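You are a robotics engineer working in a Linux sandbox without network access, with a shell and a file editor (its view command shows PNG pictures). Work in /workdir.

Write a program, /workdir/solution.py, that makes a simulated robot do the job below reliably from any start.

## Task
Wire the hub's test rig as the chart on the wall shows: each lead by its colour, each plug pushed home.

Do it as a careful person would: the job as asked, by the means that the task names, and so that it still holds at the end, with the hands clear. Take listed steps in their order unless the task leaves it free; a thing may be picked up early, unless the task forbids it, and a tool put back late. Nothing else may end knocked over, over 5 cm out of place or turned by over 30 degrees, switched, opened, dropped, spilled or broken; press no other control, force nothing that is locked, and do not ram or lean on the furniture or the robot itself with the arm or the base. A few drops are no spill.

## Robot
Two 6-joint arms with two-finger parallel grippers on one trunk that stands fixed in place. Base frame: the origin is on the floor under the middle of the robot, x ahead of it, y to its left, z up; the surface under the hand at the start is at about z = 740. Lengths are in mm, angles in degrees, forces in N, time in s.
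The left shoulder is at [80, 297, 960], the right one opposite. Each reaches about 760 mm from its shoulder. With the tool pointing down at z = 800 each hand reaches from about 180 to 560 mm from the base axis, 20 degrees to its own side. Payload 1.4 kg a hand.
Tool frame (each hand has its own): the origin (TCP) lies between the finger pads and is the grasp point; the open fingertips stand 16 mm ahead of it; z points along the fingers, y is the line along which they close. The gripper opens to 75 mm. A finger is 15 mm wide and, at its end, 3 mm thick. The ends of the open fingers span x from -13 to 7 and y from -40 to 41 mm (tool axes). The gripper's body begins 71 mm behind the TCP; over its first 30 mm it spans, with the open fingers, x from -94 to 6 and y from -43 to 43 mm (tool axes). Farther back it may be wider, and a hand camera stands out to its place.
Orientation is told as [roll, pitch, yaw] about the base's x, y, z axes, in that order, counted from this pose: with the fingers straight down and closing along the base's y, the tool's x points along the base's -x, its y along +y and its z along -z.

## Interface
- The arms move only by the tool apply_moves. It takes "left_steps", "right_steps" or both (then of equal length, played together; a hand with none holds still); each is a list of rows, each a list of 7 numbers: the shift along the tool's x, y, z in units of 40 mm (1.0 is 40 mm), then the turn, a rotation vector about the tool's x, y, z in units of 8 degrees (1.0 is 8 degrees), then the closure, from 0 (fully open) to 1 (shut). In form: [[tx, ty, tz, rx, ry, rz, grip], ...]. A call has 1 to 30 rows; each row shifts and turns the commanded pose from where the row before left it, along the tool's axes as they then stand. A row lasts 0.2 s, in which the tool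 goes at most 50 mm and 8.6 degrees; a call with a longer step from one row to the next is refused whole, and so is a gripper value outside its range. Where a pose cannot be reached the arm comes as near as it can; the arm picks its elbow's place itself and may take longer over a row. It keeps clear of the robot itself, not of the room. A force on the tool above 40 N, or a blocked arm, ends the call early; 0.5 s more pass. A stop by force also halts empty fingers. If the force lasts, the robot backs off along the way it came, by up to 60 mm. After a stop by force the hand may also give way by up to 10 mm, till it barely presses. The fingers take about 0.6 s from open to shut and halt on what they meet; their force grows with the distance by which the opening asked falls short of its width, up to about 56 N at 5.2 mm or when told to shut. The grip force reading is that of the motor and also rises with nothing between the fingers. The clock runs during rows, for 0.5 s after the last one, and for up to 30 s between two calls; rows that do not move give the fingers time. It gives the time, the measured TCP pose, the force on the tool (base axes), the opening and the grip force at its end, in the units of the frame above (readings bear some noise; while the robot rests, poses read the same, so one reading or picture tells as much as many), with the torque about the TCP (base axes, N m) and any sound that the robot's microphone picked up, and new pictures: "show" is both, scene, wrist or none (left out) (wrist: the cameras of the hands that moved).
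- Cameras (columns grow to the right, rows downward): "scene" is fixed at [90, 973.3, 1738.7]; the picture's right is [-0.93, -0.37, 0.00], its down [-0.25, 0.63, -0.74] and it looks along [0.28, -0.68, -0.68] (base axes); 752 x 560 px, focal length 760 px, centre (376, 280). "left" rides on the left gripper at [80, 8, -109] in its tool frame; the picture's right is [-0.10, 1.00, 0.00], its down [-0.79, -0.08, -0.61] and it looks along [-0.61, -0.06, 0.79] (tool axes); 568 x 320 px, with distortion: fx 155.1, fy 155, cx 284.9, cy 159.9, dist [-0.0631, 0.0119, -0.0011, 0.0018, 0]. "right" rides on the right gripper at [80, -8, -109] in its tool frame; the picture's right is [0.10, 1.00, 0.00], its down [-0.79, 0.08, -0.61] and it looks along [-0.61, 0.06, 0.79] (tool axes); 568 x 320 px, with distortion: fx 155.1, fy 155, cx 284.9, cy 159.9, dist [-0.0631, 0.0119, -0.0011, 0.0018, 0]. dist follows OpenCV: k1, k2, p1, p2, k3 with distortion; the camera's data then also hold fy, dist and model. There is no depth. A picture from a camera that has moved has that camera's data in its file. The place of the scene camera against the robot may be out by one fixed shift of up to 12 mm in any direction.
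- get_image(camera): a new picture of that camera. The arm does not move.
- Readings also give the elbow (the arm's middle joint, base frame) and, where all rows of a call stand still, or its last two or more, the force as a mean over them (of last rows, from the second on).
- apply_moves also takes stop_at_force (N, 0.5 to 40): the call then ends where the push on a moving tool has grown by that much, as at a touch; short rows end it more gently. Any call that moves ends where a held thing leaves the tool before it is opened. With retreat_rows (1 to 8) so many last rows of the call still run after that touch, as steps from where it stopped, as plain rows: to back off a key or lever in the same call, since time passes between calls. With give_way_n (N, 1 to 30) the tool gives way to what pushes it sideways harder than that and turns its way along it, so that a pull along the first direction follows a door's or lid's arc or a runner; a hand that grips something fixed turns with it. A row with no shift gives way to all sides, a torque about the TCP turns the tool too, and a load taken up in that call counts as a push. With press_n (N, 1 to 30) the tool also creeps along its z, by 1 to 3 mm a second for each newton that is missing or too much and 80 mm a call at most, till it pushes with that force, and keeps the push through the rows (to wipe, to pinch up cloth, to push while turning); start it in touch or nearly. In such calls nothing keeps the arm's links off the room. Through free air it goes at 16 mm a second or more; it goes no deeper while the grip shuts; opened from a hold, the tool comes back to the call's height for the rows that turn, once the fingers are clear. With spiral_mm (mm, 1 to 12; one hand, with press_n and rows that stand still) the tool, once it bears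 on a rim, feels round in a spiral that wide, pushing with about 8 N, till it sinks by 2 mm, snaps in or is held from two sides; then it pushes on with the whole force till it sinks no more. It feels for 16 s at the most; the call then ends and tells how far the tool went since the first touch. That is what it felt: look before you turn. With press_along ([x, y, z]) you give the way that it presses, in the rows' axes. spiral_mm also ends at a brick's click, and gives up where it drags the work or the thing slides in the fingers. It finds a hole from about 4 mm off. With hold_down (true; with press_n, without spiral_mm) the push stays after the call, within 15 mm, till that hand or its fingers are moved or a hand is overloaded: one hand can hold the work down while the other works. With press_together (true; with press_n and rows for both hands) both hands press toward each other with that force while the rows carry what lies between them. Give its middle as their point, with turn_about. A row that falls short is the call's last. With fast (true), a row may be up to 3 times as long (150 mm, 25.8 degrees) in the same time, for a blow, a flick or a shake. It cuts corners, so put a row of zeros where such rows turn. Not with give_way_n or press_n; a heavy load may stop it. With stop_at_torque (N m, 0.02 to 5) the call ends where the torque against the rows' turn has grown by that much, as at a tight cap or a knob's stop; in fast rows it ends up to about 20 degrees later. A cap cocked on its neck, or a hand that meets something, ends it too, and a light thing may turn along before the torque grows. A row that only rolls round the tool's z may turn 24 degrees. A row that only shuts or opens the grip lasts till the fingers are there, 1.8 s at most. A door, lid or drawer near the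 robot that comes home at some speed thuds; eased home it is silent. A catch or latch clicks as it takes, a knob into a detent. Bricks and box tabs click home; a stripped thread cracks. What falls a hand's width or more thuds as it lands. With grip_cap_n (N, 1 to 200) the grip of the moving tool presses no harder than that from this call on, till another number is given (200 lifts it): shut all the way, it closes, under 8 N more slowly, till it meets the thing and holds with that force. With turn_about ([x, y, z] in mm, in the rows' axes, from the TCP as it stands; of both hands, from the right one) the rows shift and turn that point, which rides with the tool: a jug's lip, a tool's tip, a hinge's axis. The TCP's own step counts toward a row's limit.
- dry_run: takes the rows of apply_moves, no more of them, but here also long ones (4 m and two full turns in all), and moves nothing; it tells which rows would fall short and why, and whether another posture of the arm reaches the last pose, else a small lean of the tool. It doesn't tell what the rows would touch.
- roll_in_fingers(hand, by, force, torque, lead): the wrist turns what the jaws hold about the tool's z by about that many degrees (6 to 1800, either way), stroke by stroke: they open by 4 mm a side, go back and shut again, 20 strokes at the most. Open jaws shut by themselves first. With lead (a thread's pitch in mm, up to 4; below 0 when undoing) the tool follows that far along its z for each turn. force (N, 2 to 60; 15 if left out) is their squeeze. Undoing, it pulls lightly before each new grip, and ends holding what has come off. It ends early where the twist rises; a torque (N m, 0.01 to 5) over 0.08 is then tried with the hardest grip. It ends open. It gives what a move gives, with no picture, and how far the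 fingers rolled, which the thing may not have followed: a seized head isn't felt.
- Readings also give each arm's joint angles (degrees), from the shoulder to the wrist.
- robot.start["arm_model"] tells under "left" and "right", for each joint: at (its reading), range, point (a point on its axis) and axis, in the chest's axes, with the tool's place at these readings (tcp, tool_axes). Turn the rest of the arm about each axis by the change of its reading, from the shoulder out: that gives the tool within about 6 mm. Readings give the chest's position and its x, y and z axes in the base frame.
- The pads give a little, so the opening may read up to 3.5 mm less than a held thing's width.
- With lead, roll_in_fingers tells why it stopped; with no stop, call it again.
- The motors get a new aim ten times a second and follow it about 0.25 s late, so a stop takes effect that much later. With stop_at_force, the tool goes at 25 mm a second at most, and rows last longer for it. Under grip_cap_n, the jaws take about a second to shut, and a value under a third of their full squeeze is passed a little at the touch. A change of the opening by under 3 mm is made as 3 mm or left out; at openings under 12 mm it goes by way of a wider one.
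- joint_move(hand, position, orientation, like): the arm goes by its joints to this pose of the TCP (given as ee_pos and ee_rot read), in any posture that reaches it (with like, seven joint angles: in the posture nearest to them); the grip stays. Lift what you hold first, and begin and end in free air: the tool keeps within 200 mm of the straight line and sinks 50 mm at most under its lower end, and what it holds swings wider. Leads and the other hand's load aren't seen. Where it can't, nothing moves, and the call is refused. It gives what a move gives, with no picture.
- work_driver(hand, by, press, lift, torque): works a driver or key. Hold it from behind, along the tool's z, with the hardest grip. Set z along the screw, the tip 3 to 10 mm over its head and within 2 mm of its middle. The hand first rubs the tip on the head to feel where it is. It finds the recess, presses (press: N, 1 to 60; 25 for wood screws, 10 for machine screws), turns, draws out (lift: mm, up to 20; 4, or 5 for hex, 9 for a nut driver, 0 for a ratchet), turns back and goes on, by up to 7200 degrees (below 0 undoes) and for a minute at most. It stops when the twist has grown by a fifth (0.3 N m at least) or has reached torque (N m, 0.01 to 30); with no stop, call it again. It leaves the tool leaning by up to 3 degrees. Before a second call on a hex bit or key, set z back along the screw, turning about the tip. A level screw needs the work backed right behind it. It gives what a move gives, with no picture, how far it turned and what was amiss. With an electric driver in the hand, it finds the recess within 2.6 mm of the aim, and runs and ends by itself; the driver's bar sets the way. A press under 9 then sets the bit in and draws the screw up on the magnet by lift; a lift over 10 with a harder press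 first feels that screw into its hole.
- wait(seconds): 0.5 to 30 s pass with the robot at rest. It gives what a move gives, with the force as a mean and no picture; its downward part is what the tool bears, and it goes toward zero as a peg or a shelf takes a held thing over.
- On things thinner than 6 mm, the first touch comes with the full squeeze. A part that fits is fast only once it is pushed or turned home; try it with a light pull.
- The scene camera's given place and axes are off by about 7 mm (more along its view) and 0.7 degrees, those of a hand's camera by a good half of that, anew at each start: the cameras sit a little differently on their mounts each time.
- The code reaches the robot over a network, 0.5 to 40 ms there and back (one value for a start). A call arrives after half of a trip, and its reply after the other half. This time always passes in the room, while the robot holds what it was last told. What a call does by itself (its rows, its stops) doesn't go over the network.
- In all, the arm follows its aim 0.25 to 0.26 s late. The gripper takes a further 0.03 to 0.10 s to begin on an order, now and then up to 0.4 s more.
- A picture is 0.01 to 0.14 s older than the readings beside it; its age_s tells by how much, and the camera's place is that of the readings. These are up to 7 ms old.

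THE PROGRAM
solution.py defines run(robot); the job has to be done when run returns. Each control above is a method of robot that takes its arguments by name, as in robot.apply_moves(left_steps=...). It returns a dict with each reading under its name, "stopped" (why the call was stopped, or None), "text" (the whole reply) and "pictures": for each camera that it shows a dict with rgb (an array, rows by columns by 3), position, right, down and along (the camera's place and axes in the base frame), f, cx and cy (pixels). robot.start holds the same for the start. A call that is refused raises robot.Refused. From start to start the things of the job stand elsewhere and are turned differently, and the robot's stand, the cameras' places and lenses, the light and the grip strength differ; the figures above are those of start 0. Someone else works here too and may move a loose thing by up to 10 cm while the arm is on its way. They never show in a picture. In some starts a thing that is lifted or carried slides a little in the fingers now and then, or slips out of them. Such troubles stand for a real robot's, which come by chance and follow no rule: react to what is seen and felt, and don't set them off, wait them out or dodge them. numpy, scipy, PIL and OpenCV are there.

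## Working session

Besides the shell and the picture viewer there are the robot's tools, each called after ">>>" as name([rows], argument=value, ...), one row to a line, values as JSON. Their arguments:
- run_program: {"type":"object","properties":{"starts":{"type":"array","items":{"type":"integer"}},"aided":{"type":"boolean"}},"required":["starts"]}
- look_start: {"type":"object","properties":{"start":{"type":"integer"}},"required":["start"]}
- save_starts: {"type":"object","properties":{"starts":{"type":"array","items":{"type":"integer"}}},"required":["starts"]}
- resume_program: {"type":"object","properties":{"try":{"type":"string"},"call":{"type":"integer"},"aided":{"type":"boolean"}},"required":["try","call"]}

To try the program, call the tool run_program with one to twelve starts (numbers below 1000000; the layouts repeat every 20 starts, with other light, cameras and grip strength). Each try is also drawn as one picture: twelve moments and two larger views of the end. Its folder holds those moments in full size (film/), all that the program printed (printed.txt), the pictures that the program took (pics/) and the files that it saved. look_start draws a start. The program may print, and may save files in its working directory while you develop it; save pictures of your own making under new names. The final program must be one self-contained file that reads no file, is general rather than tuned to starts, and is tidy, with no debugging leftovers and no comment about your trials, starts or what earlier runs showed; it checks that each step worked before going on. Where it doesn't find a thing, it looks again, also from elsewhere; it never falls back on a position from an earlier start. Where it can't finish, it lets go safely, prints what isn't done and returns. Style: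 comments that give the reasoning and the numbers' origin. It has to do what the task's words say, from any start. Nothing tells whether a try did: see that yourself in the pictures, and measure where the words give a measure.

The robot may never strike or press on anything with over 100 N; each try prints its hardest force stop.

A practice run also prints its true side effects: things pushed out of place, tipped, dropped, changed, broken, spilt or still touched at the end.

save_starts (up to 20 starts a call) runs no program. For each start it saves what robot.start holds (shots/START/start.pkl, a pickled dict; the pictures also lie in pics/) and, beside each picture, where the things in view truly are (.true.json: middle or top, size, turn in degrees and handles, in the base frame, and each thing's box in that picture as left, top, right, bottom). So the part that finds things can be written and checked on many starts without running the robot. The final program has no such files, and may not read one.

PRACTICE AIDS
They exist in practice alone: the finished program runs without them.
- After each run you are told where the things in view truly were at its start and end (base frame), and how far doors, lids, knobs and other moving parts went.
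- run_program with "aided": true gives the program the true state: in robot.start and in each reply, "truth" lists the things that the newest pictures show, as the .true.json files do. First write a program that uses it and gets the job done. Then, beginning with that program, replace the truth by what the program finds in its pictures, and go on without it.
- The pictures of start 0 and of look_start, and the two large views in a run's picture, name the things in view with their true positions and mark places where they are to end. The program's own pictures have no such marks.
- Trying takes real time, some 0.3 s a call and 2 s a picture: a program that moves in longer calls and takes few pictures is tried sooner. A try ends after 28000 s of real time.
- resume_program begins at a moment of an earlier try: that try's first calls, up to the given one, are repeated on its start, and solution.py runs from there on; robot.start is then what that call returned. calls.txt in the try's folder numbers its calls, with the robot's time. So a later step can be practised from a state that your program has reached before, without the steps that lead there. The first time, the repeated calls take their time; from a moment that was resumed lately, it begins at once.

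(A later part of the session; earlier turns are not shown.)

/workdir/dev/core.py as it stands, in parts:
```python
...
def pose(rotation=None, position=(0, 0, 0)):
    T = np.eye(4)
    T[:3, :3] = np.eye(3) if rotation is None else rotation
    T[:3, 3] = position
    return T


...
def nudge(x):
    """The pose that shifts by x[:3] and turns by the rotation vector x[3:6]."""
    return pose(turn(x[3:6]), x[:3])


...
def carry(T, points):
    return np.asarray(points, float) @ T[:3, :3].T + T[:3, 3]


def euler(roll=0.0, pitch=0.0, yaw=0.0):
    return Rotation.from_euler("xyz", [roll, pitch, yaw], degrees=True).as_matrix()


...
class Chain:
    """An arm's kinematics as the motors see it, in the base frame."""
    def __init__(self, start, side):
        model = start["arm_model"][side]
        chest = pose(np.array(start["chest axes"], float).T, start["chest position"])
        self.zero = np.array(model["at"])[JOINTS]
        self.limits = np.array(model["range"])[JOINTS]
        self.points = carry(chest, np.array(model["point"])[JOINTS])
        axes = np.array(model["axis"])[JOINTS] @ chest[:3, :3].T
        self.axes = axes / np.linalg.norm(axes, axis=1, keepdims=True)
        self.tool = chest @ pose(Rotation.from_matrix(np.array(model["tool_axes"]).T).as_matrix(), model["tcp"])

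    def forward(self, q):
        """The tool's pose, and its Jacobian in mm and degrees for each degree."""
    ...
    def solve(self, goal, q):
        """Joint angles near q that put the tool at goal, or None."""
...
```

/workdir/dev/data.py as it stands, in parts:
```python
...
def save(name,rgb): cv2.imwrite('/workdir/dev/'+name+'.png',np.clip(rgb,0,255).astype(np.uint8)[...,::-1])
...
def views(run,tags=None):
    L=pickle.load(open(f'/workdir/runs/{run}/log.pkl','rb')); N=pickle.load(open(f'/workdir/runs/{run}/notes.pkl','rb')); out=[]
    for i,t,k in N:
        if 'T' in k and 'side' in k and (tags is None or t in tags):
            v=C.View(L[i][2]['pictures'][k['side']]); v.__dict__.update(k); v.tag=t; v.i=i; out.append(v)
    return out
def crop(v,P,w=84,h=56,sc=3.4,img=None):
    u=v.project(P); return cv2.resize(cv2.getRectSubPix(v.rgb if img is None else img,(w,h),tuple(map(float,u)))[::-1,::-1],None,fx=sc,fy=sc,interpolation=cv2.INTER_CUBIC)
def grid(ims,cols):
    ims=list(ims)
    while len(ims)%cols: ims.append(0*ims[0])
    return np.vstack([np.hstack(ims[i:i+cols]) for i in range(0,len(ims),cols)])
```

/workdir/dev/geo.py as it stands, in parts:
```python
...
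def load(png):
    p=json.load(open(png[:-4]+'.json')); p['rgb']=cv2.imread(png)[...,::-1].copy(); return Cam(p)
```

```bash
cd /workdir; cut -c1-230 runs/008_start10/out.txt | head -50
```

```text
fingers True [ 0.32 -0.07  0.63  1.26  0.99 -1.62  8.35 -0.04  1.88 -0.47  0.86  0.02 -9.92  6.   -2.66 -0.2   0.34 -0.04]
white round plug [-112.2  -299.44  -43.2     0.      0.     -9.  ] [([354.0, 91.0, 745.0], -9.0, 90), ([348.0, 51.0, 745.0], -9.0, 90)]
fit [-123.36 -297.87  -42.28    0.19   -1.12   -8.81] [0.14 0.04 0.11 1.42 0.22 0.09]
above t 55.4 tool [-148.11 -294.2   -18.55    0.24   -1.07   -8.7 ] cmd-told [1.71 0.45 1.49] F [-0.4  0.9 -0.6] gap 23.8 0.1 None []
down t 56.3 tool [-148.76 -295.76  -29.72    0.16   -1.17   -8.97] cmd-told [-2.4   4.3  -5.93] F [ 0.7 -0.1  3.2] gap 23.8 0.1 None []
goal [-148.31 -294.07  -30.36] is [-147.66 -294.64  -29.7 ]
shut t 57.8 tool [-147.57 -294.24  -29.69    0.17   -1.2    -8.61] cmd-told [-2.5   3.9  -5.93] F [-0.1   0.23  1.19] gap 8.2 52.0 None []
shut t 58.9 tool [-147.57 -294.24  -29.79    0.17   -1.2    -8.61] cmd-told [-2.5   3.9  -5.83] F [ 0.05 -0.06  1.56] gap 8.2 52.3 None []
H [-0.66  0.34 -0.5   0.01  0.08 -0.08]
lift t 60.0 tool [-149.04 -293.3    -4.07    0.56   -0.8    -8.8 ] cmd-told [ 2.35 -3.37  4.18] F [ 0.5  0.7 -3.8] gap 8.2 51.7 None []
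inhand [-1.24  0.29 -1.27  0.37  3.24  0.81] [1.2  0.25 0.45 1.91 0.62 0.53]
inhand [-3.03  2.4  -1.76  0.27  4.51  3.41] [0.93 0.15 0.48 1.82 0.72 0.27]
plug [-20.53  -0.32  -1.89   0.     0.35  -0.02]
plug [-12.11   0.92  -1.07   0.21   0.23  -0.01]
near t 72.5 tool [ -36.56 -234.98   11.33   -0.16   -3.01   -0.83] cmd-told [1.69 0.49 1.52] F [ 0.7 -0.3 -0.8] gap 8.6 51.2 None []
plug [-11.59   0.66   0.33  -0.1   -0.06  -0.01]
near t 101.2 tool [ -36.1  -235.18   12.62   -0.47   -3.3    -0.82] cmd-told [ 1.13 -0.32  0.76] F [ 1.3 -0.4 -0.1] gap 8.6 51.9 None []
push t 102.5 tool [ -35.71 -234.69   12.52   -0.47   -3.3    -0.72] cmd-told [ 3.23 -0.82  0.86] F [-1.    0.01  0.03] gap 8.6 52.0 None []
   plug [-11.56   0.68   0.33  -0.1   -0.04  -0.01] [([467.0, 152.0, 788.0], -1.0, 92), ([358.0, 41.0, 745.0], -70.0, 90)]
push t 103.8 tool [ -35.07 -235.19   13.3    -0.54   -3.38   -0.79] cmd-told [ 4.73 -0.82  0.16] F [-3.24  1.2   0.43] gap 8.6 51.9 None []
   plug [-10.63   0.3    1.1   -0.16  -0.15  -0.  ] [([468.0, 151.0, 789.0], -1.0, 92), ([358.0, 41.0, 745.0], -70.0, 90)]
push t 105.0 tool [ -33.57 -235.65   13.56   -0.46   -3.29   -0.74] cmd-told [ 5.63 -0.72 -0.04] F [-4.3   1.54  0.43] gap 8.6 52.2 None []
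   plug [-9.19  0.15  1.6  -0.11 -0.07  0.06] [([469.0, 151.0, 789.0], -1.0, 92), ([358.0, 41.0, 745.0], -70.0, 90)]
push t 106.3 tool [ -33.72 -235.71   13.31   -0.43   -2.91   -0.77] cmd-told [ 8.13 -0.72  0.56] F [-4.91  1.69  1.55] gap 8.6 51.6 None []
   plug [-9.19  0.24  0.78 -0.02  0.32  0.05] [([469.0, 151.0, 788.0], -1.0, 89), ([358.0, 41.0, 745.0], -70.0, 90)]
push t 107.6 tool [ -33.24 -235.74   13.47   -0.13   -2.41   -0.78] cmd-told [10.23 -0.62  0.36] F [-6.52  1.95  2.33] gap 8.6 51.7 None []
   plug [-8.96  0.22  0.8   0.23  0.84  0.06] [([469.0, 151.0, 788.0], -1.0, 89), ([358.0, 41.0, 745.0], -70.0, 90)]
push t 108.9 tool [ -32.39 -235.43   13.4     0.07   -2.19   -0.75] cmd-told [11.83 -0.92  0.46] F [-8.02  1.52  3.16] gap 8.6 51.6 None []
   plug [-8.5   0.18  0.75  0.43  1.08 -0.01] [([470.0, 151.0, 788.0], -1.0, 89), ([358.0, 41.0, 745.0], -70.0, 90)]
push t 110.2 tool [ -32.38 -235.78   13.36    0.17   -1.75   -0.99] cmd-told [13.93 -0.92  0.66] F [-9.44  1.66  4.77] gap 8.6 52.1 None []
   plug [-8.29  0.2   0.58  0.6   1.46 -0.09] [([470.0, 151.0, 788.0], -1.0, 88), ([358.0, 41.0, 745.0], -70.0, 90)]
push t 111.5 tool [ -32.09 -235.75   12.38    0.42   -1.27   -0.91] cmd-told [16.03 -0.92  1.86] F [-9.56  1.53  5.29] gap 8.6 51.8 None []
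   plug [-8.15  0.01 -0.75  0.77  1.99 -0.18] [([470.0, 151.0, 788.0], -1.0, 91), ([358.0, 41.0, 745.0], -70.0, 90)]
push t 112.8 tool [ -31.62 -235.86   10.57    0.5    -0.74   -1.17] cmd-told [17.93 -1.02  3.76] F [-10.53   1.42   5.66] gap 8.6 51.8 None []
   plug [-7.73  0.07 -2.77  0.89  2.5  -0.35] [([470.0, 151.0, 786.0], -1.0, 94), ([359.0, 41.0, 745.0], -70.0, 90)]
push t 114.1 tool [ -31.18 -235.46    8.84    0.54   -0.32   -1.41] cmd-told [19.93 -1.42  5.56] F [-10.79   1.93   5.51] gap 8.6 51.6 None []
   plug [-7.34  0.23 -4.93  0.99  2.91 -0.49] [([471.0, 151.0, 785.0], -2.0, 98), ([359.0, 42.0, 745.0], -70.0, 90)]
push t 115.4 tool [ -30.71 -235.75    7.79    0.79    0.39   -1.32] cmd-told [21.93 -1.32  6.46] F [-11.82   1.71   5.68] gap 8.6 52.9 None []
   plug [-7.24  0.19 -6.18  1.17  3.66 -0.59] [([471.0, 151.0, 784.0], -3.0, 100), ([359.0, 42.0, 745.0], -70.0, 90)]
push t 116.7 tool [ -30.61 -235.6     6.43    0.9     0.84   -1.49] cmd-told [24.13 -1.42  7.76] F [-11.9    1.56   5.57] gap 8.6 52.3 None []
   plug [-7.    0.27 -7.56  1.27  4.09 -0.66] [([471.0, 152.0, 783.0], -3.0, 102), ([359.0, 42.0, 745.0], -70.0, 90)]
push t 118.0 tool [ -30.47 -235.43    6.28    0.76    1.16   -1.65] cmd-told [26.53 -1.62  7.96] F [-11.75   1.15   5.59] gap 8.6 51.9 None []
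   plug [-6.96  0.34 -7.82  1.24  4.36 -0.77] [([471.0, 152.0, 783.0], -3.0, 103), ([359.0, 42.0, 745.0], -70.0, 90)]
push t 119.3 tool [ -29.87 -235.59    5.29    1.04    1.64   -1.61] cmd-told [28.43 -1.52  9.06] F [-12.94   2.18   6.79] gap 8.6 51.9 None []
   plug [-6.71  0.29 -9.36  1.42  4.92 -0.82] [([471.0, 152.0, 782.0], -4.0, 105), ([359.0, 42.0, 745.0], -70.0, 90)]
relax t 120.5 tool [ -31.16 -236.33    5.11    0.99    1.89   -1.75] cmd-told [ 1.1  0.8 -0.1] F [-1.09 -0.09  0.37] gap 8.6 51.8 None []
open t 121.7 tool [ -31.16 -236.33    5.11    0.99    1.89   -1.75] cmd-told [ 1.1  0.8 -0.1] F [-0.47  0.27 -0.33] gap 17.6 0.1 None []
[([461.0, 150.0, 745.0], -15.0, 90), ([360.0, 42.0, 745.0], -70.0, 90)]
green wide plug [-108.04 -387.35  -44.2     0.      0.      7.  ] [([358.0, -1.0, 744.0], 7.0, 90)]
fit [-119.64 -385.83  -43.64    3.27   -1.57    8.21] [0.16 0.08 0.13 0.61 0.23 0.17]
```

```bash
cd /workdir; cat > dev/show.py <<'E'
from data import *
# show.py run tag,tag  first last step [cols]
V=views(sys.argv[1],None if sys.argv[2]=='-' else sys.argv[2].split(','))
V=V[int(sys.argv[3]):int(sys.argv[4]):int(sys.argv[5])]
w,h,sc=(int(x) for x in (sys.argv[7].split(',') if len(sys.argv)>7 else (100,76,3)))
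ims=[]
for v in V:
    im=crop(v,C.carry(v.tool,[0,0,12]),w,h,sc).copy(); cv2.putText(im,f'{v.tag} {v.i}',(3,12),0,0.45,(255,255,0),1); ims.append(im)
save('a',grid(ims,int(sys.argv[6]) if len(sys.argv)>6 else 5))
E
cd dev; python show.py 008_start10 above,down,shut,lift,far,near,open,after 0 30 1 5
```

```text
(no output)
```

View /workdir/dev/a.png

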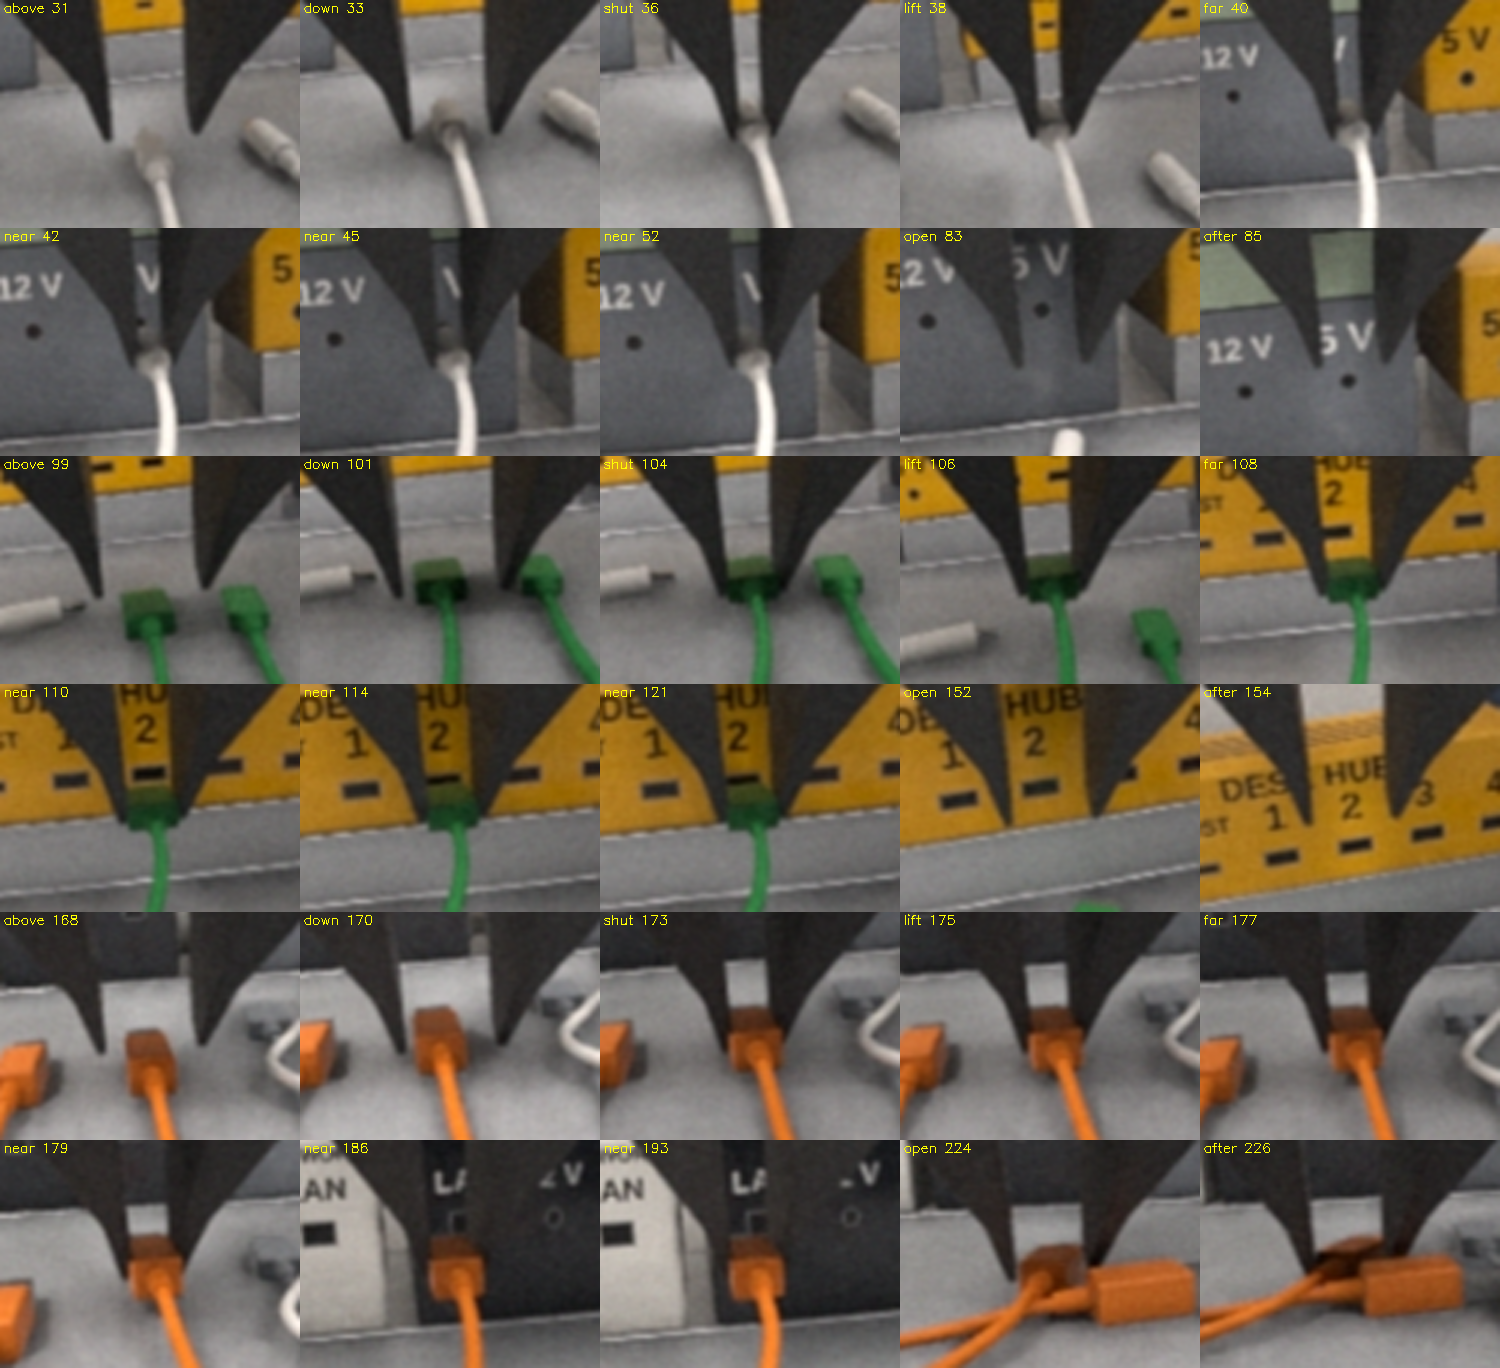

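```bash
cd /workdir; cut -c1-200 runs/008_start10/out.txt | sed -n '50,125p'
```

```text
fit [-119.64 -385.83  -43.64    3.27   -1.57    8.21] [0.16 0.08 0.13 0.61 0.23 0.17]
above t 157.4 tool [-146.29 -392.33  -18.67    3.09   -1.68    7.95] cmd-told [1.59 0.78 0.73] F [ 1.7 -1.6 -1.6] gap 29.6 0.1 None []
down t 158.3 tool [-144.59 -392.19  -30.88    2.66   -1.92    8.16] cmd-told [-0.27  6.21 -7.1 ] F [-0.7  0.2  3.1] gap 29.6 0.2 None []
goal [-144.69 -390.17  -31.05] is [-145.38 -393.53  -30.31]
shut t 159.8 tool [-145.09 -393.83  -30.32    2.48   -2.06    8.  ] cmd-told [-0.57  6.51 -7.1 ] F [-1.68  1.11  2.62] gap 14.8 51.7 None []
shut t 160.9 tool [-144.99 -393.83  -30.32    2.48   -2.06    8.  ] cmd-told [-0.67  6.51 -7.1 ] F [-1.32  0.71  2.88] gap 14.8 52.5 None []
H [ 0.6   3.87 -0.89  0.81  0.48  0.18]
lift t 162.0 tool [-147.36 -389.85   -7.69    3.87   -1.28    8.22] cmd-told [ 4.51 -3.5   8.69] F [ 0.5 -0.6 -2.8] gap 14.8 52.2 None []
inhand [-1.45  0.68  1.24 -0.66  0.68  0.2 ] [0.82 0.2  0.27 0.64 0.36 0.29]
inhand [-3.15  0.82  1.41  0.94  1.46 -0.01] [0.87 0.28 0.24 1.08 0.43 0.41]
plug [-19.27   4.49  -1.97   0.12   0.43   0.23]
plug [-11.49   1.24  -0.78   0.19   0.25  -0.  ]
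near t 179.2 tool [ -35.14 -391.53   11.19    0.85   -0.43   -0.21] cmd-told [ 3.09 -0.83  2.2 ] F [ 0.9 -1.1 -0.2] gap 14.8 51.5 None []
plug [-12.34   0.94  -0.7    0.2   -0.05   0.04]
near t 207.8 tool [ -36.05 -391.85   11.14    0.86   -0.73   -0.16] cmd-told [ 3.76 -1.9   2.99] F [ 2.3 -1.6 -0.5] gap 14.8 51.5 None []
push t 209.1 tool [ -34.39 -390.48   11.06    0.85   -0.72    0.04] cmd-told [ 4.56 -3.3   3.09] F [-2.32  2.18 -0.09] gap 14.8 52.0 None []
   plug [-12.     0.63  -0.26   0.14  -0.07   0.04] [([468.0, -5.0, 786.0], 0.0, 89)]
push t 210.4 tool [ -34.61 -392.79   13.05    0.73   -0.75   -0.12] cmd-told [ 5.96 -2.7   1.59] F [-3.95  2.96  0.28] gap 14.8 51.8 None []
   plug [-11.21  -0.4    1.41   0.09  -0.09   0.02] [([469.0, -6.0, 788.0], 0.0, 90)]
push t 211.7 tool [ -34.62 -392.96   13.17    0.89   -0.55   -0.26] cmd-told [ 8.16 -2.9   1.69] F [-6.17  4.35  0.73] gap 14.8 51.4 None []
   plug [-11.2   -0.39   1.46   0.18   0.13  -0.04] [([469.0, -6.0, 788.0], 0.0, 90)]
push t 212.9 tool [ -34.67 -393.07   13.81    1.04   -0.13   -0.35] cmd-told [10.46 -3.    1.29] F [-5.77  3.37  0.36] gap 14.8 51.7 None []
   plug [-11.16  -0.37   1.57   0.4    0.57  -0.17] [([469.0, -6.0, 788.0], -1.0, 90)]
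push t 214.2 tool [ -34.23 -392.75   13.71    1.35    0.32   -0.61] cmd-told [12.46 -3.4   1.29] F [-6.58  3.98  0.94] gap 14.8 51.9 None []
   plug [-11.12  -0.27   1.62   0.69   0.99  -0.38] [([469.0, -6.0, 788.0], -1.0, 89)]
push t 215.5 tool [ -34.31 -392.81   14.02    1.56    0.62   -0.7 ] cmd-told [14.66 -3.6   1.19] F [-7.15  3.42  1.37] gap 14.8 52.3 None []
   plug [-11.04  -0.26   1.66   0.95   1.3   -0.54] [([469.0, -6.0, 788.0], -1.0, 89)]
push t 216.8 tool [ -34.36 -392.77   13.96    1.68    0.63   -0.89] cmd-told [17.06 -3.8   1.29] F [-8.01  4.2   2.79] gap 14.8 51.8 None []
   plug [-10.94  -0.18   1.63   1.01   1.33  -0.67] [([469.0, -6.0, 788.0], -1.0, 89)]
push t 218.1 tool [ -33.97 -392.59   14.37    1.95    1.26   -1.12] cmd-told [19.16 -4.1   0.99] F [-9.    4.49  3.04] gap 14.8 52.5 None []
   plug [-10.88  -0.1    1.73   1.31   1.94  -0.93] [([469.0, -6.0, 789.0], -1.0, 88)]
push t 219.3 tool [ -33.87 -392.55   14.51    2.18    1.67   -1.36] cmd-told [21.36 -4.3   0.89] F [-9.63  4.3   3.55] gap 14.8 52.0 None []
   plug [-10.8    0.01   1.78   1.56   2.34  -1.13] [([469.0, -6.0, 789.0], -2.0, 88)]
push t 220.6 tool [ -33.8  -392.72   15.03    2.52    1.97   -1.5 ] cmd-told [23.66 -4.2   0.49] F [-10.49   4.72   4.27] gap 14.8 51.7 None []
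   plug [-10.72   0.02   1.83   1.81   2.73  -1.3 ] [([469.0, -5.0, 789.0], -2.0, 88)]
push t 221.9 tool [ -33.53 -392.5    15.05    2.85    2.55   -1.71] cmd-told [25.86 -4.3   0.29] F [-12.14   5.44   4.94] gap 14.8 51.7 None []
   plug [-10.63   0.15   1.89   2.22   3.25  -1.5 ] [([469.0, -5.0, 789.0], -2.0, 87)]
push t 223.2 tool [ -33.33 -392.07   14.9     3.11    2.98   -1.85] cmd-told [28.06 -4.7   0.49] F [-11.64   5.35   5.52] gap 14.8 51.8 None []
   plug [-10.53   0.21   1.91   2.46   3.65  -1.69] [([469.0, -5.0, 789.0], -2.0, 87)]
push t 224.5 tool [ -32.95 -392.11   15.38    3.35    3.47   -2.24] cmd-told [30.06 -5.    0.39] F [-12.15   4.61   6.35] gap 14.8 51.7 None []
   plug [-10.41   0.36   1.88   2.77   4.16  -1.97] [([469.0, -5.0, 789.0], -2.0, 86)]
push t 225.8 tool [ -33.   -392.1    15.36    3.65    3.97   -2.33] cmd-told [32.36 -5.1   0.49] F [-12.69   5.17   6.43] gap 14.8 52.2 None []
   plug [-10.39   0.37   1.61   2.99   4.67  -2.12] [([470.0, -5.0, 789.0], -3.0, 86)]
relax t 227.3 tool [ -34.94 -393.03   16.33    3.72    4.18   -2.7 ] cmd-told [ 1.9  0.9 -1. ] F [ 2.21 -2.99  0.95] gap 14.8 51.9 None []
open t 228.7 tool [ -34.94 -393.03   16.33    3.72    4.18   -2.7 ] cmd-told [ 1.9  0.9 -1. ] F [ 1.59 -2.2   0.6 ] gap 23.8 0.1 None []
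[([460.0, -12.0, 744.0], -31.0, 90)]
orange network plug [-136.41 -147.98  -42.75    0.      0.      9.  ] [([324.0, 277.0, 746.0], 9.0, 90), ([330.0, 238.0, 746.0], 9.0, 90)]
fit [-148.21 -146.73  -42.16    0.8    -3.11    9.75] [0.14 0.06 0.11 0.46 0.2  0.13]
above t 241.7 tool [-167.57 -151.99  -21.72    1.77   -1.6    10.57] cmd-told [-21.     3.12   1.26] F [ 1.  -0.4 -0.3] gap 27.7 0.0 None []
down t 242.7 tool [-162.91 -153.44  -30.69    2.29    0.3    10.02] cmd-told [0. 0. 0.] F [-1.5 -0.6  4.6] gap 27.7 0.1 stopped in row 1 (left hand): the force on the tool passed its limit at 40 N (th
goal [-173.44 -151.18  -31.61] is [-163.21 -154.26  -30.39]
shut t 244.2 tool [-163.1  -154.66  -30.3     2.19    0.24    9.75] cmd-told [-0.1  0.4 -0.1] F [-0.12  0.06  0.73] gap 12.9 52.3 None []
shut t 245.3 tool [-163.   -154.75  -30.3     2.19    0.24    9.75] cmd-told [-0.2  0.5 -0.1] F [-0.17 -0.11  0.57] gap 12.9 52.2 None []
H [-9.04  4.7  -0.16 -1.67 -3.21 -0.02]
lift t 246.2 tool [-168.93 -153.09  -26.7     1.99   -0.09    9.65] cmd-told [-8.96  2.39 21.59] F [ 2.4 -0.8 -2.7] gap 12.9 51.6 None []
inhand [-9.19  1.    0.3   0.2  -0.05  2.04] [1.18 0.29 0.43 1.43 0.62 0.42]
inhand [-8.27  0.73  0.85  0.46 -3.    1.73] [1.09 0.27 0.46 1.22 0.73 0.45]
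plug [-133.84  -86.82  -34.44    1.35   -0.15   12.31]
plug [-36.84  13.9   -1.88  -0.38  -1.46   1.13]
near t 277.6 tool [-52.95 -46.73   9.38  -0.56  -1.42  -0.91] cmd-told [133.61  69.58  33.85] F [-0.1 -0.5 -0.4] gap 12.9 52.4 None []
plug [-37.65  13.06  -1.84  -0.23  -1.43   1.05]
near t 307.2 tool [-53.75 -47.58   9.42  -0.41  -1.39  -0.99] cmd-told [134.61  69.    36.21] F [-0.3  0.7  0. ] gap 12.9 52.3 None []
push t 308.5 tool [-51.63 -46.9   10.7   -0.33  -1.68  -0.93] cmd-told [135.01  68.3   34.91] F [-3.27 -0.69  0.62] gap 12.9 52.1 None []
   plug [-35.26  13.31  -0.15  -0.18  -1.73   1.07] [([340.0, 268.0, 746.0], 255.0, 90), ([444.0, 340.0, 788.0], -1.0, 91)]
push t 309.8 tool [-48.2  -46.87  12.71  -0.35  -1.99  -0.97] cmd-told [134.31  67.8   33.21] F [-3.12 -0.37  1.33] gap 12.9 52.2 None []
   plug [-32.13  13.73   1.8   -0.14  -2.02   1.07] [([340.0, 268.0, 746.0], 254.0, 90), ([447.0, 340.0, 789.0], -1.0, 92)]
push t 311.1 tool [-45.42 -46.65  13.1   -0.3   -2.17  -0.97] cmd-told [133.91  67.5   33.01] F [-3.6  -0.84  1.4 ] gap 12.9 52.1 None []
   plug [-29.16  14.19   2.03  -0.11  -2.19   1.1 ] [([341.0, 268.0, 746.0], 253.0, 90), ([450.0, 341.0, 790.0], -1.0, 92)]
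push t 312.3 tool [-42.5  -45.8   12.61  -0.2   -2.14  -0.88] cmd-told [133.51  66.8   33.51] F [-3.52 -1.21  0.89] gap 12.9 51.7 None []
   plug [-26.42  14.59   1.52  -0.09  -2.17   1.11] [([341.0, 267.0, 746.0], 252.0, 90), ([453.0, 341.0, 789.0], -1.0, 92)]
push t 313.6 tool [-39.54 -45.52  12.19  -0.26  -2.22  -0.94] cmd-told [132.91  66.2   33.91] F [-3.12 -0.94  0.74] gap 12.9 52.3 None []
   plug [-23.39  15.07   1.06  -0.09  -2.25   1.11] [([341.0, 267.0, 746.0], 251.0, 90), ([456.0, 342.0, 789.0], -1.0, 92)]
push t 314.9 tool [-37.13 -45.33  13.29  -0.25  -2.3   -0.94] cmd-told [132.91  65.9   32.71] F [-2.82 -0.86  0.9 ] gap 12.9 51.7 None []
   plug [-20.89  15.44   2.14  -0.07  -2.34   1.12] [([341.0, 267.0, 746.0], 250.0, 90), ([458.0, 342.0, 790.0], -1.0, 92)]
push t 316.2 tool [-34.25 -44.58  13.66  -0.23  -2.29  -0.92] cmd-told [132.51  65.2   32.21] F [-3.21 -1.03  0.53] gap 12.9 51.9 None []
   plug [-17.77  15.91   2.69  -0.07  -2.36   1.11] [([341.0, 267.0, 746.0], 249.0, 90), ([461.0, 342.0, 790.0], -1.0, 92)]
```

```bash
cd /workdir/dev; cat > t1.py <<'E'
from data import *
L=pickle.load(open('/workdir/runs/008_start10/log.pkl','rb'))
m=L[0][2]['arm_model']['left']; print(np.array(m['range']),m['at']); print(np.array(m['point'])); print(np.array(m['axis']),m['tcp'])
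for i in (158,160,169,174,176,178,180):
    n,kw,r,_=L[i]; print(i,n,len(kw.get('left_steps',[])),r['text'][:r['text'].find('time:')], r.get('left_joint angles'), r.get('left_ee_pos'))
print(L[150][2]['text']); print(L[150][2].keys())
E
python t1.py
```

```text
[[-148.  173.]
 [ -88.  118.]
 [   0.    0.]
 [   2.  175.]
 [ -88.   88.]
 [   2.  178.]
 [-118.  118.]] [24.72, 4.81, 0.0, 95.93, 78.6, 90.63, 24.61]
[[ 60.  300.  -40.9]
 [ 78.2 291.6   0. ]
 [ 78.2 291.6   0. ]
 [ 98.3 282.4 263.1]
 [327.1 177.  276.4]
 [363.7 160.2 202.8]
 [328.4 176.9 167.1]]
[[ 0.    0.   -1.  ]
 [ 0.42  0.91  0.  ]
 [ 0.    0.    0.  ]
 [ 0.42  0.91  0.  ]
 [ 0.42  0.91  0.  ]
 [ 0.91 -0.42  0.01]
 [-0.02 -0.01  1.  ]] [286.4, 177.7, 35.4]
158 apply_moves 2  [23.0, 10.5, 0.0, 151.8, -18.0, 108.7, 27.8] [356.0, 210.9, 788.6]
160 apply_moves 2  [21.3, 5.4, 0.0, 159.6, -22.0, 108.0, 26.1] [330.8, 229.9, 787.7]
169 apply_moves 1  [23.9, 15.2, 0.0, 160.3, -30.5, 111.4, 28.1] [325.9, 227.6, 759.2]
174 apply_moves 1  [24.1, 13.2, 0.0, 161.8, -30.4, 111.4, 28.1] [320.2, 228.5, 763.0]
176 apply_moves 8  [24.1, 12.2, 0.0, 161.8, -30.1, 111.3, 28.1] [322.0, 228.0, 766.6]
178 apply_moves 1  [21.0, 14.2, 0.0, 158.3, -29.0, 109.3, 26.3] [340.0, 231.8, 766.7]
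180 apply_moves 21  [19.7, 15.0, 0.0, 157.0, -28.3, 108.9, 25.1] [345.4, 236.4, 765.8]
time: 227.3
left_ee_pos: [455.6, -10.5, 808.3]
left_ee_rot: [0.6, -36.2, -1.7]
left_wrist_force: [1.5, -2.4, 1.3]
left_mean force: [2.21, -2.99, 0.95]
left_wrist_torque: [0.05, 0.0, -0.03]
left_opening: 14.8
left_grip_force: 51.9
left_joint angles: [43.0, 42.6, 0.0, 89.9, 19.1, 113.4, 35.4]
left_elbow: [205.0, 165.1, 1154.1]
right_ee_pos: [299.6, -480.3, 1002.1]
right_ee_rot: [-0.1, -11.0, -30.0]
right_wrist_force: [-1.2, 0.5, 0.7]
right_mean force: [0.05, -0.03, 0.26]
right_wrist_torque: [-0.01, 0.05, -0.05]
right_opening: 74.9
right_grip_force: 0.1
right_joint angles: [-36.7, 5.6, 0.0, 92.8, 70.7, 88.8, -6.6]
right_elbow: [97.1, -327.0, 1222.9]
left joints allow a turn about the tool's z of: [160.0, -80.0]
chest position: [-0.1, -0.0, 960.1]
chest axes: [[1.0, 0.0, 0.0001], [0.0, 1.0, 0.0], [-0.0001, 0.0, 1.0]]
dict_keys(['stopped', 'text', 'time', 'left_ee_pos', 'left_ee_rot', 'left_wrist_force', 'left_mean force', 'left_wrist_torque', 'left_opening', 'left_grip_force', 'left_joint angles', 'left_elbow', 'right_ee_pos', 'right_ee_rot', 'right_wrist_force', 'right_mean force', 'right_wrist_torque', 'right_opening', 'right_grip_force', 'right_joint angles', 'right_elbow', "left joints allow a turn about the tool's z of", 'chest position', 'chest axes', 'truth', 'pictures'])
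```

```bash
cd /workdir; ls runs/008_start10/film; python - <<'E'
import pickle
L=pickle.load(open('/workdir/runs/008_start10/log.pkl','rb'))
print(L[169][2]['text']); print(L[176][2]['text'][:600])
E
sed -n 160,180p runs/008_start10/calls.txt | cut -c1-200
```

```text
00_0s.png
01_20s.png
02_41s.png
03_62s.png
04_87s.png
05_109s.png
06_138s.png
07_170s.png
08_203s.png
09_238s.png
10_283s.png
11_332s.png
time: 242.7
left_ee_pos: [325.9, 227.6, 759.2]
left_ee_rot: [-0.5, -40.3, 11.2]
left_wrist_force: [-1.5, -0.6, 4.6]
left_wrist_torque: [-0.02, 0.05, -0.04]
left_opening: 27.7
left_grip_force: 0.1
left_joint angles: [23.9, 15.2, 0.0, 160.3, -30.5, 111.4, 28.1]
left_elbow: [142.1, 264.0, 1215.1]
right_ee_pos: [299.7, -480.3, 1002.1]
right_ee_rot: [-0.1, -11.0, -30.0]
right_wrist_force: [0.4, 0.1, -1.0]
right_wrist_torque: [0.0, -0.03, 0.02]
right_opening: 74.9
right_grip_force: 0.1
right_joint angles: [-36.7, 5.6, 0.0, 92.8, 70.7, 88.8, -6.6]
right_elbow: [97.1, -327.0, 1222.9]
left joints allow a turn about the tool's z of: [140.0, -90.0]
chest position: [-0.1, -0.0, 960.1]
chest axes: [[1.0, 0.0, 0.0001], [0.0, 1.0, 0.0], [-0.0001, 0.0, 1.0]]
stops so far: 1, the hardest at 40 N
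stopped in row 1 (left hand): the force on the tool passed its limit at 40 N (the readings are from after the stop); the commanded pose is now the measured one
time: 247.2
left_ee_pos: [322.0, 228.0, 766.6]
left_ee_rot: [-1.3, -41.1, 11.5]
left_wrist_force: [0.6, -0.5, -1.9]
left_wrist_torque: [0.01, -0.05, -0.05]
left_opening: 12.9
left_grip_force: 52.2
left_joint angles: [24.1, 12.2, 0.0, 161.8, -30.1, 111.3, 28.1]
left_elbow: [129.0, 269.1, 1218.0]
left hand out of reach, approached as far as the arm can: row 1 (row 1: the arm would meet the robot's body; short by 14.0 mm and 0.0 degrees)
right_ee_pos: [299.7, -480.3, 1002.1]
right_ee_rot: [-0.1, -11.0, -29.9]
right_wrist_force: [0.3, -0.1, -0.3]
right_wrist_torque: [0.02, 0.02, -0.03]
right_openi
160 235.8 s apply_moves
161 235.9 s get_image
162 237.5 s apply_moves
163 238.3 s apply_moves
164 239.0 s apply_moves
165 239.8 s apply_moves
166 240.7 s apply_moves
167 241.7 s apply_moves
168 241.7 s get_image
169 242.7 s apply_moves
170 242.8 s get_image
171 244.2 s apply_moves
172 245.3 s apply_moves
173 245.4 s get_image
174 246.2 s apply_moves
175 246.2 s get_image
176 247.2 s apply_moves
177 247.2 s get_image
178 248.2 s apply_moves
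179 248.2 s get_image
180 253.1 s apply_moves
```

View /workdir/runs/008_start10/film.png

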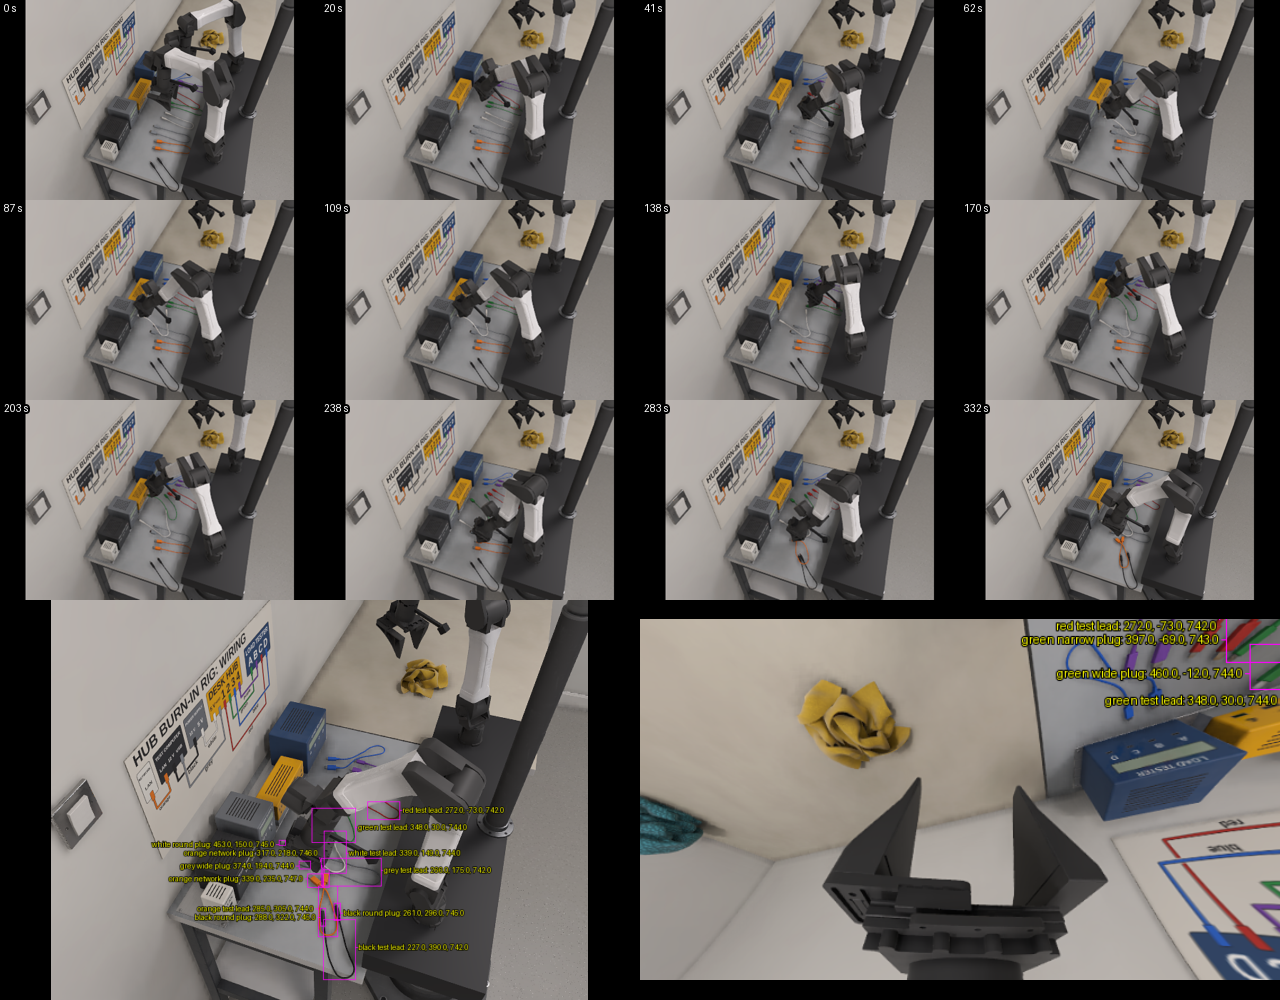

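```bash
cd /workdir/dev; cat > t1.py <<'E'
from data import *
L=pickle.load(open('/workdir/runs/008_start10/log.pkl','rb'))
st=L[0][2]; ch=C.Chain(st,'left'); J=C.JOINTS
told=lambda r:C.pose(C.euler(*r['left_ee_rot'])@C.FINGERS_DOWN,r['left_ee_pos'])
cmd=told(st); D=[]
for i,(n,kw,r,_) in enumerate(L[:157]):
    if n=='apply_moves' and 'left_steps' in kw:
        for row in kw['left_steps']: cmd=cmd@C.nudge(np.r_[np.array(row[:3])*40,np.array(row[3:6])*8])
        q=ch.solve(told(r),np.array(r['left_joint angles'])[J]); qc=ch.solve(cmd,q)
        T,Jc=ch.forward(q); F=np.array(r.get('left_mean force',r['left_wrist_force'])); M=np.array(r['left_wrist_torque'])
        tau=-(Jc[:3].T@F*180/np.pi/1000+Jc[3:].T@M)
        D.append(np.r_[qc-q,tau])
        if i>120: print(i,qc-q,tau,F,M)
D=np.array(D)
for j in range(6):
    p=np.polyfit(D[:,j],D[:,6+j],1); print(j,'Nm/deg',p,'Nm/rad',p[0]*57.3,'res',np.std(np.polyval(p,D[:,j])-D[:,6+j]))
E
python t1.py
```

```text
122 [-0.13  0.28 -1.03 -0.04 -0.19 -0.24] [ 0.16 -0.53 -1.16 -0.69 -0.1   0.08] [-2.32  2.18 -0.09] [ 0.   -0.01  0.03]
124 [-0.3   0.59 -1.17 -0.24 -0.26 -0.46] [ 0.01 -0.52 -1.55 -0.93 -0.13  0.05] [-3.95  2.96  0.28] [-0.03 -0.11  0.08]
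126 [-0.45  0.79 -1.43 -0.47 -0.27 -0.56] [-0.12 -0.67 -2.3  -1.42 -0.11  0.08] [-6.17  4.35  0.73] [-0.07 -0.11  0.09]
128 [-0.58  0.97 -1.41 -1.16 -0.17 -0.66] [-0.4  -0.69 -2.05 -1.25  0.01  0.05] [-5.77  3.37  0.36] [-0.07 -0.12  0.07]
130 [-0.66  1.09 -1.4  -1.73 -0.03 -0.55] [-0.39 -0.58 -2.24 -1.43 -0.02  0.06] [-6.58  3.98  0.94] [-0.07 -0.1   0.09]
132 [-0.8   1.26 -1.5  -2.2  -0.   -0.6 ] [-0.77 -0.38 -2.12 -1.41  0.05  0.06] [-7.15  3.42  1.37] [-0.03 -0.13  0.1 ]
134 [-0.99  1.59 -2.12 -1.97 -0.09 -0.61] [-0.74  0.13 -2.09 -1.52 -0.08  0.12] [-8.01  4.2   2.79] [ 0.01 -0.18  0.09]
136 [-1.04  1.68 -1.89 -2.9   0.18 -0.54] [-0.94  0.14 -2.3  -1.68  0.    0.11] [-9.    4.49  3.04] [-0.04 -0.18  0.08]
138 [-1.14  1.83 -1.93 -3.44  0.32 -0.49] [-1.17  0.32 -2.27 -1.74  0.09  0.06] [-9.63  4.3   3.55] [-0.06 -0.13  0.12]
140 [-1.33  1.97 -1.91 -4.04  0.28 -0.51] [-1.33  0.53 -2.36 -1.89  0.09  0.14] [-10.49   4.72   4.27] [-0.03 -0.16  0.06]
142 [-1.46  2.   -1.65 -4.95  0.34 -0.47] [-1.49  0.57 -2.77 -2.26  0.08  0.14] [-12.14   5.44   4.94] [ 0.   -0.15  0.12]
144 [-1.55  2.11 -1.71 -5.46  0.42 -0.49] [-1.36  0.95 -2.4  -2.09 -0.    0.12] [-11.64   5.35   5.52] [-0.01 -0.2   0.13]
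146 [-1.59  2.21 -1.65 -6.08  0.68 -0.3 ] [-1.8   1.36 -2.12 -2.03  0.11  0.1 ] [-12.15   4.61   6.35] [ 0.01 -0.2   0.13]
148 [-1.7   2.25 -1.54 -6.8   0.8  -0.36] [-1.73  1.24 -2.4  -2.26  0.11  0.12] [-12.69   5.17   6.43] [ 0.02 -0.15  0.14]
150 [-0.19  0.2  -0.01 -0.34  0.14  0.11] [-0.53  0.98  1.52  0.87  0.13 -0.08] [ 2.21 -2.99  0.95] [ 0.05  0.   -0.03]
151 [-0.19  0.2  -0.01 -0.34  0.14  0.11] [-0.41  0.67  1.08  0.63  0.12 -0.06] [ 1.59 -2.2   0.6 ] [ 0.02  0.01 -0.03]
153 [ 0.43 -0.83  0.18  0.2   0.51  0.35] [ 0.05 -0.57  0.44  0.63  0.08 -0.13] [ 2.5 -1.9 -2.2] [-0.06 -0.07  0.01]
155 [ 0.43 -0.69  0.11  0.25  0.48  0.32] [-0.08  0.12  1.24  1.01  0.11 -0.13] [ 3.53 -2.95 -1.02] [-0.05 -0.02 -0.03]
156 [ 0.49 -0.31  0.33 -0.76 -0.11  0.06] [-0.58 -0.42  0.34  0.18  0.37 -0.2 ] [ 2.1 -2.6 -3.2] [ 0.   -0.03  0.1 ]
0 Nm/deg [0.87 0.07] Nm/rad 50.033186177514395 res 0.3034635784109288
1 Nm/deg [ 0.32 -0.09] Nm/rad 18.216746253776257 res 0.45405666187566873
2 Nm/deg [1.42 0.02] Nm/rad 81.10440022284746 res 0.6041821191381322
3 Nm/deg [ 0.36 -0.05] Nm/rad 20.6379100125423 res 0.6067699053926165
4 Nm/deg [-0.02  0.02] Nm/rad -1.2834929202274998 res 0.1332465467798539
5 Nm/deg [0.01 0.01] Nm/rad 0.7949299389902278 res 0.08473077995958388
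```

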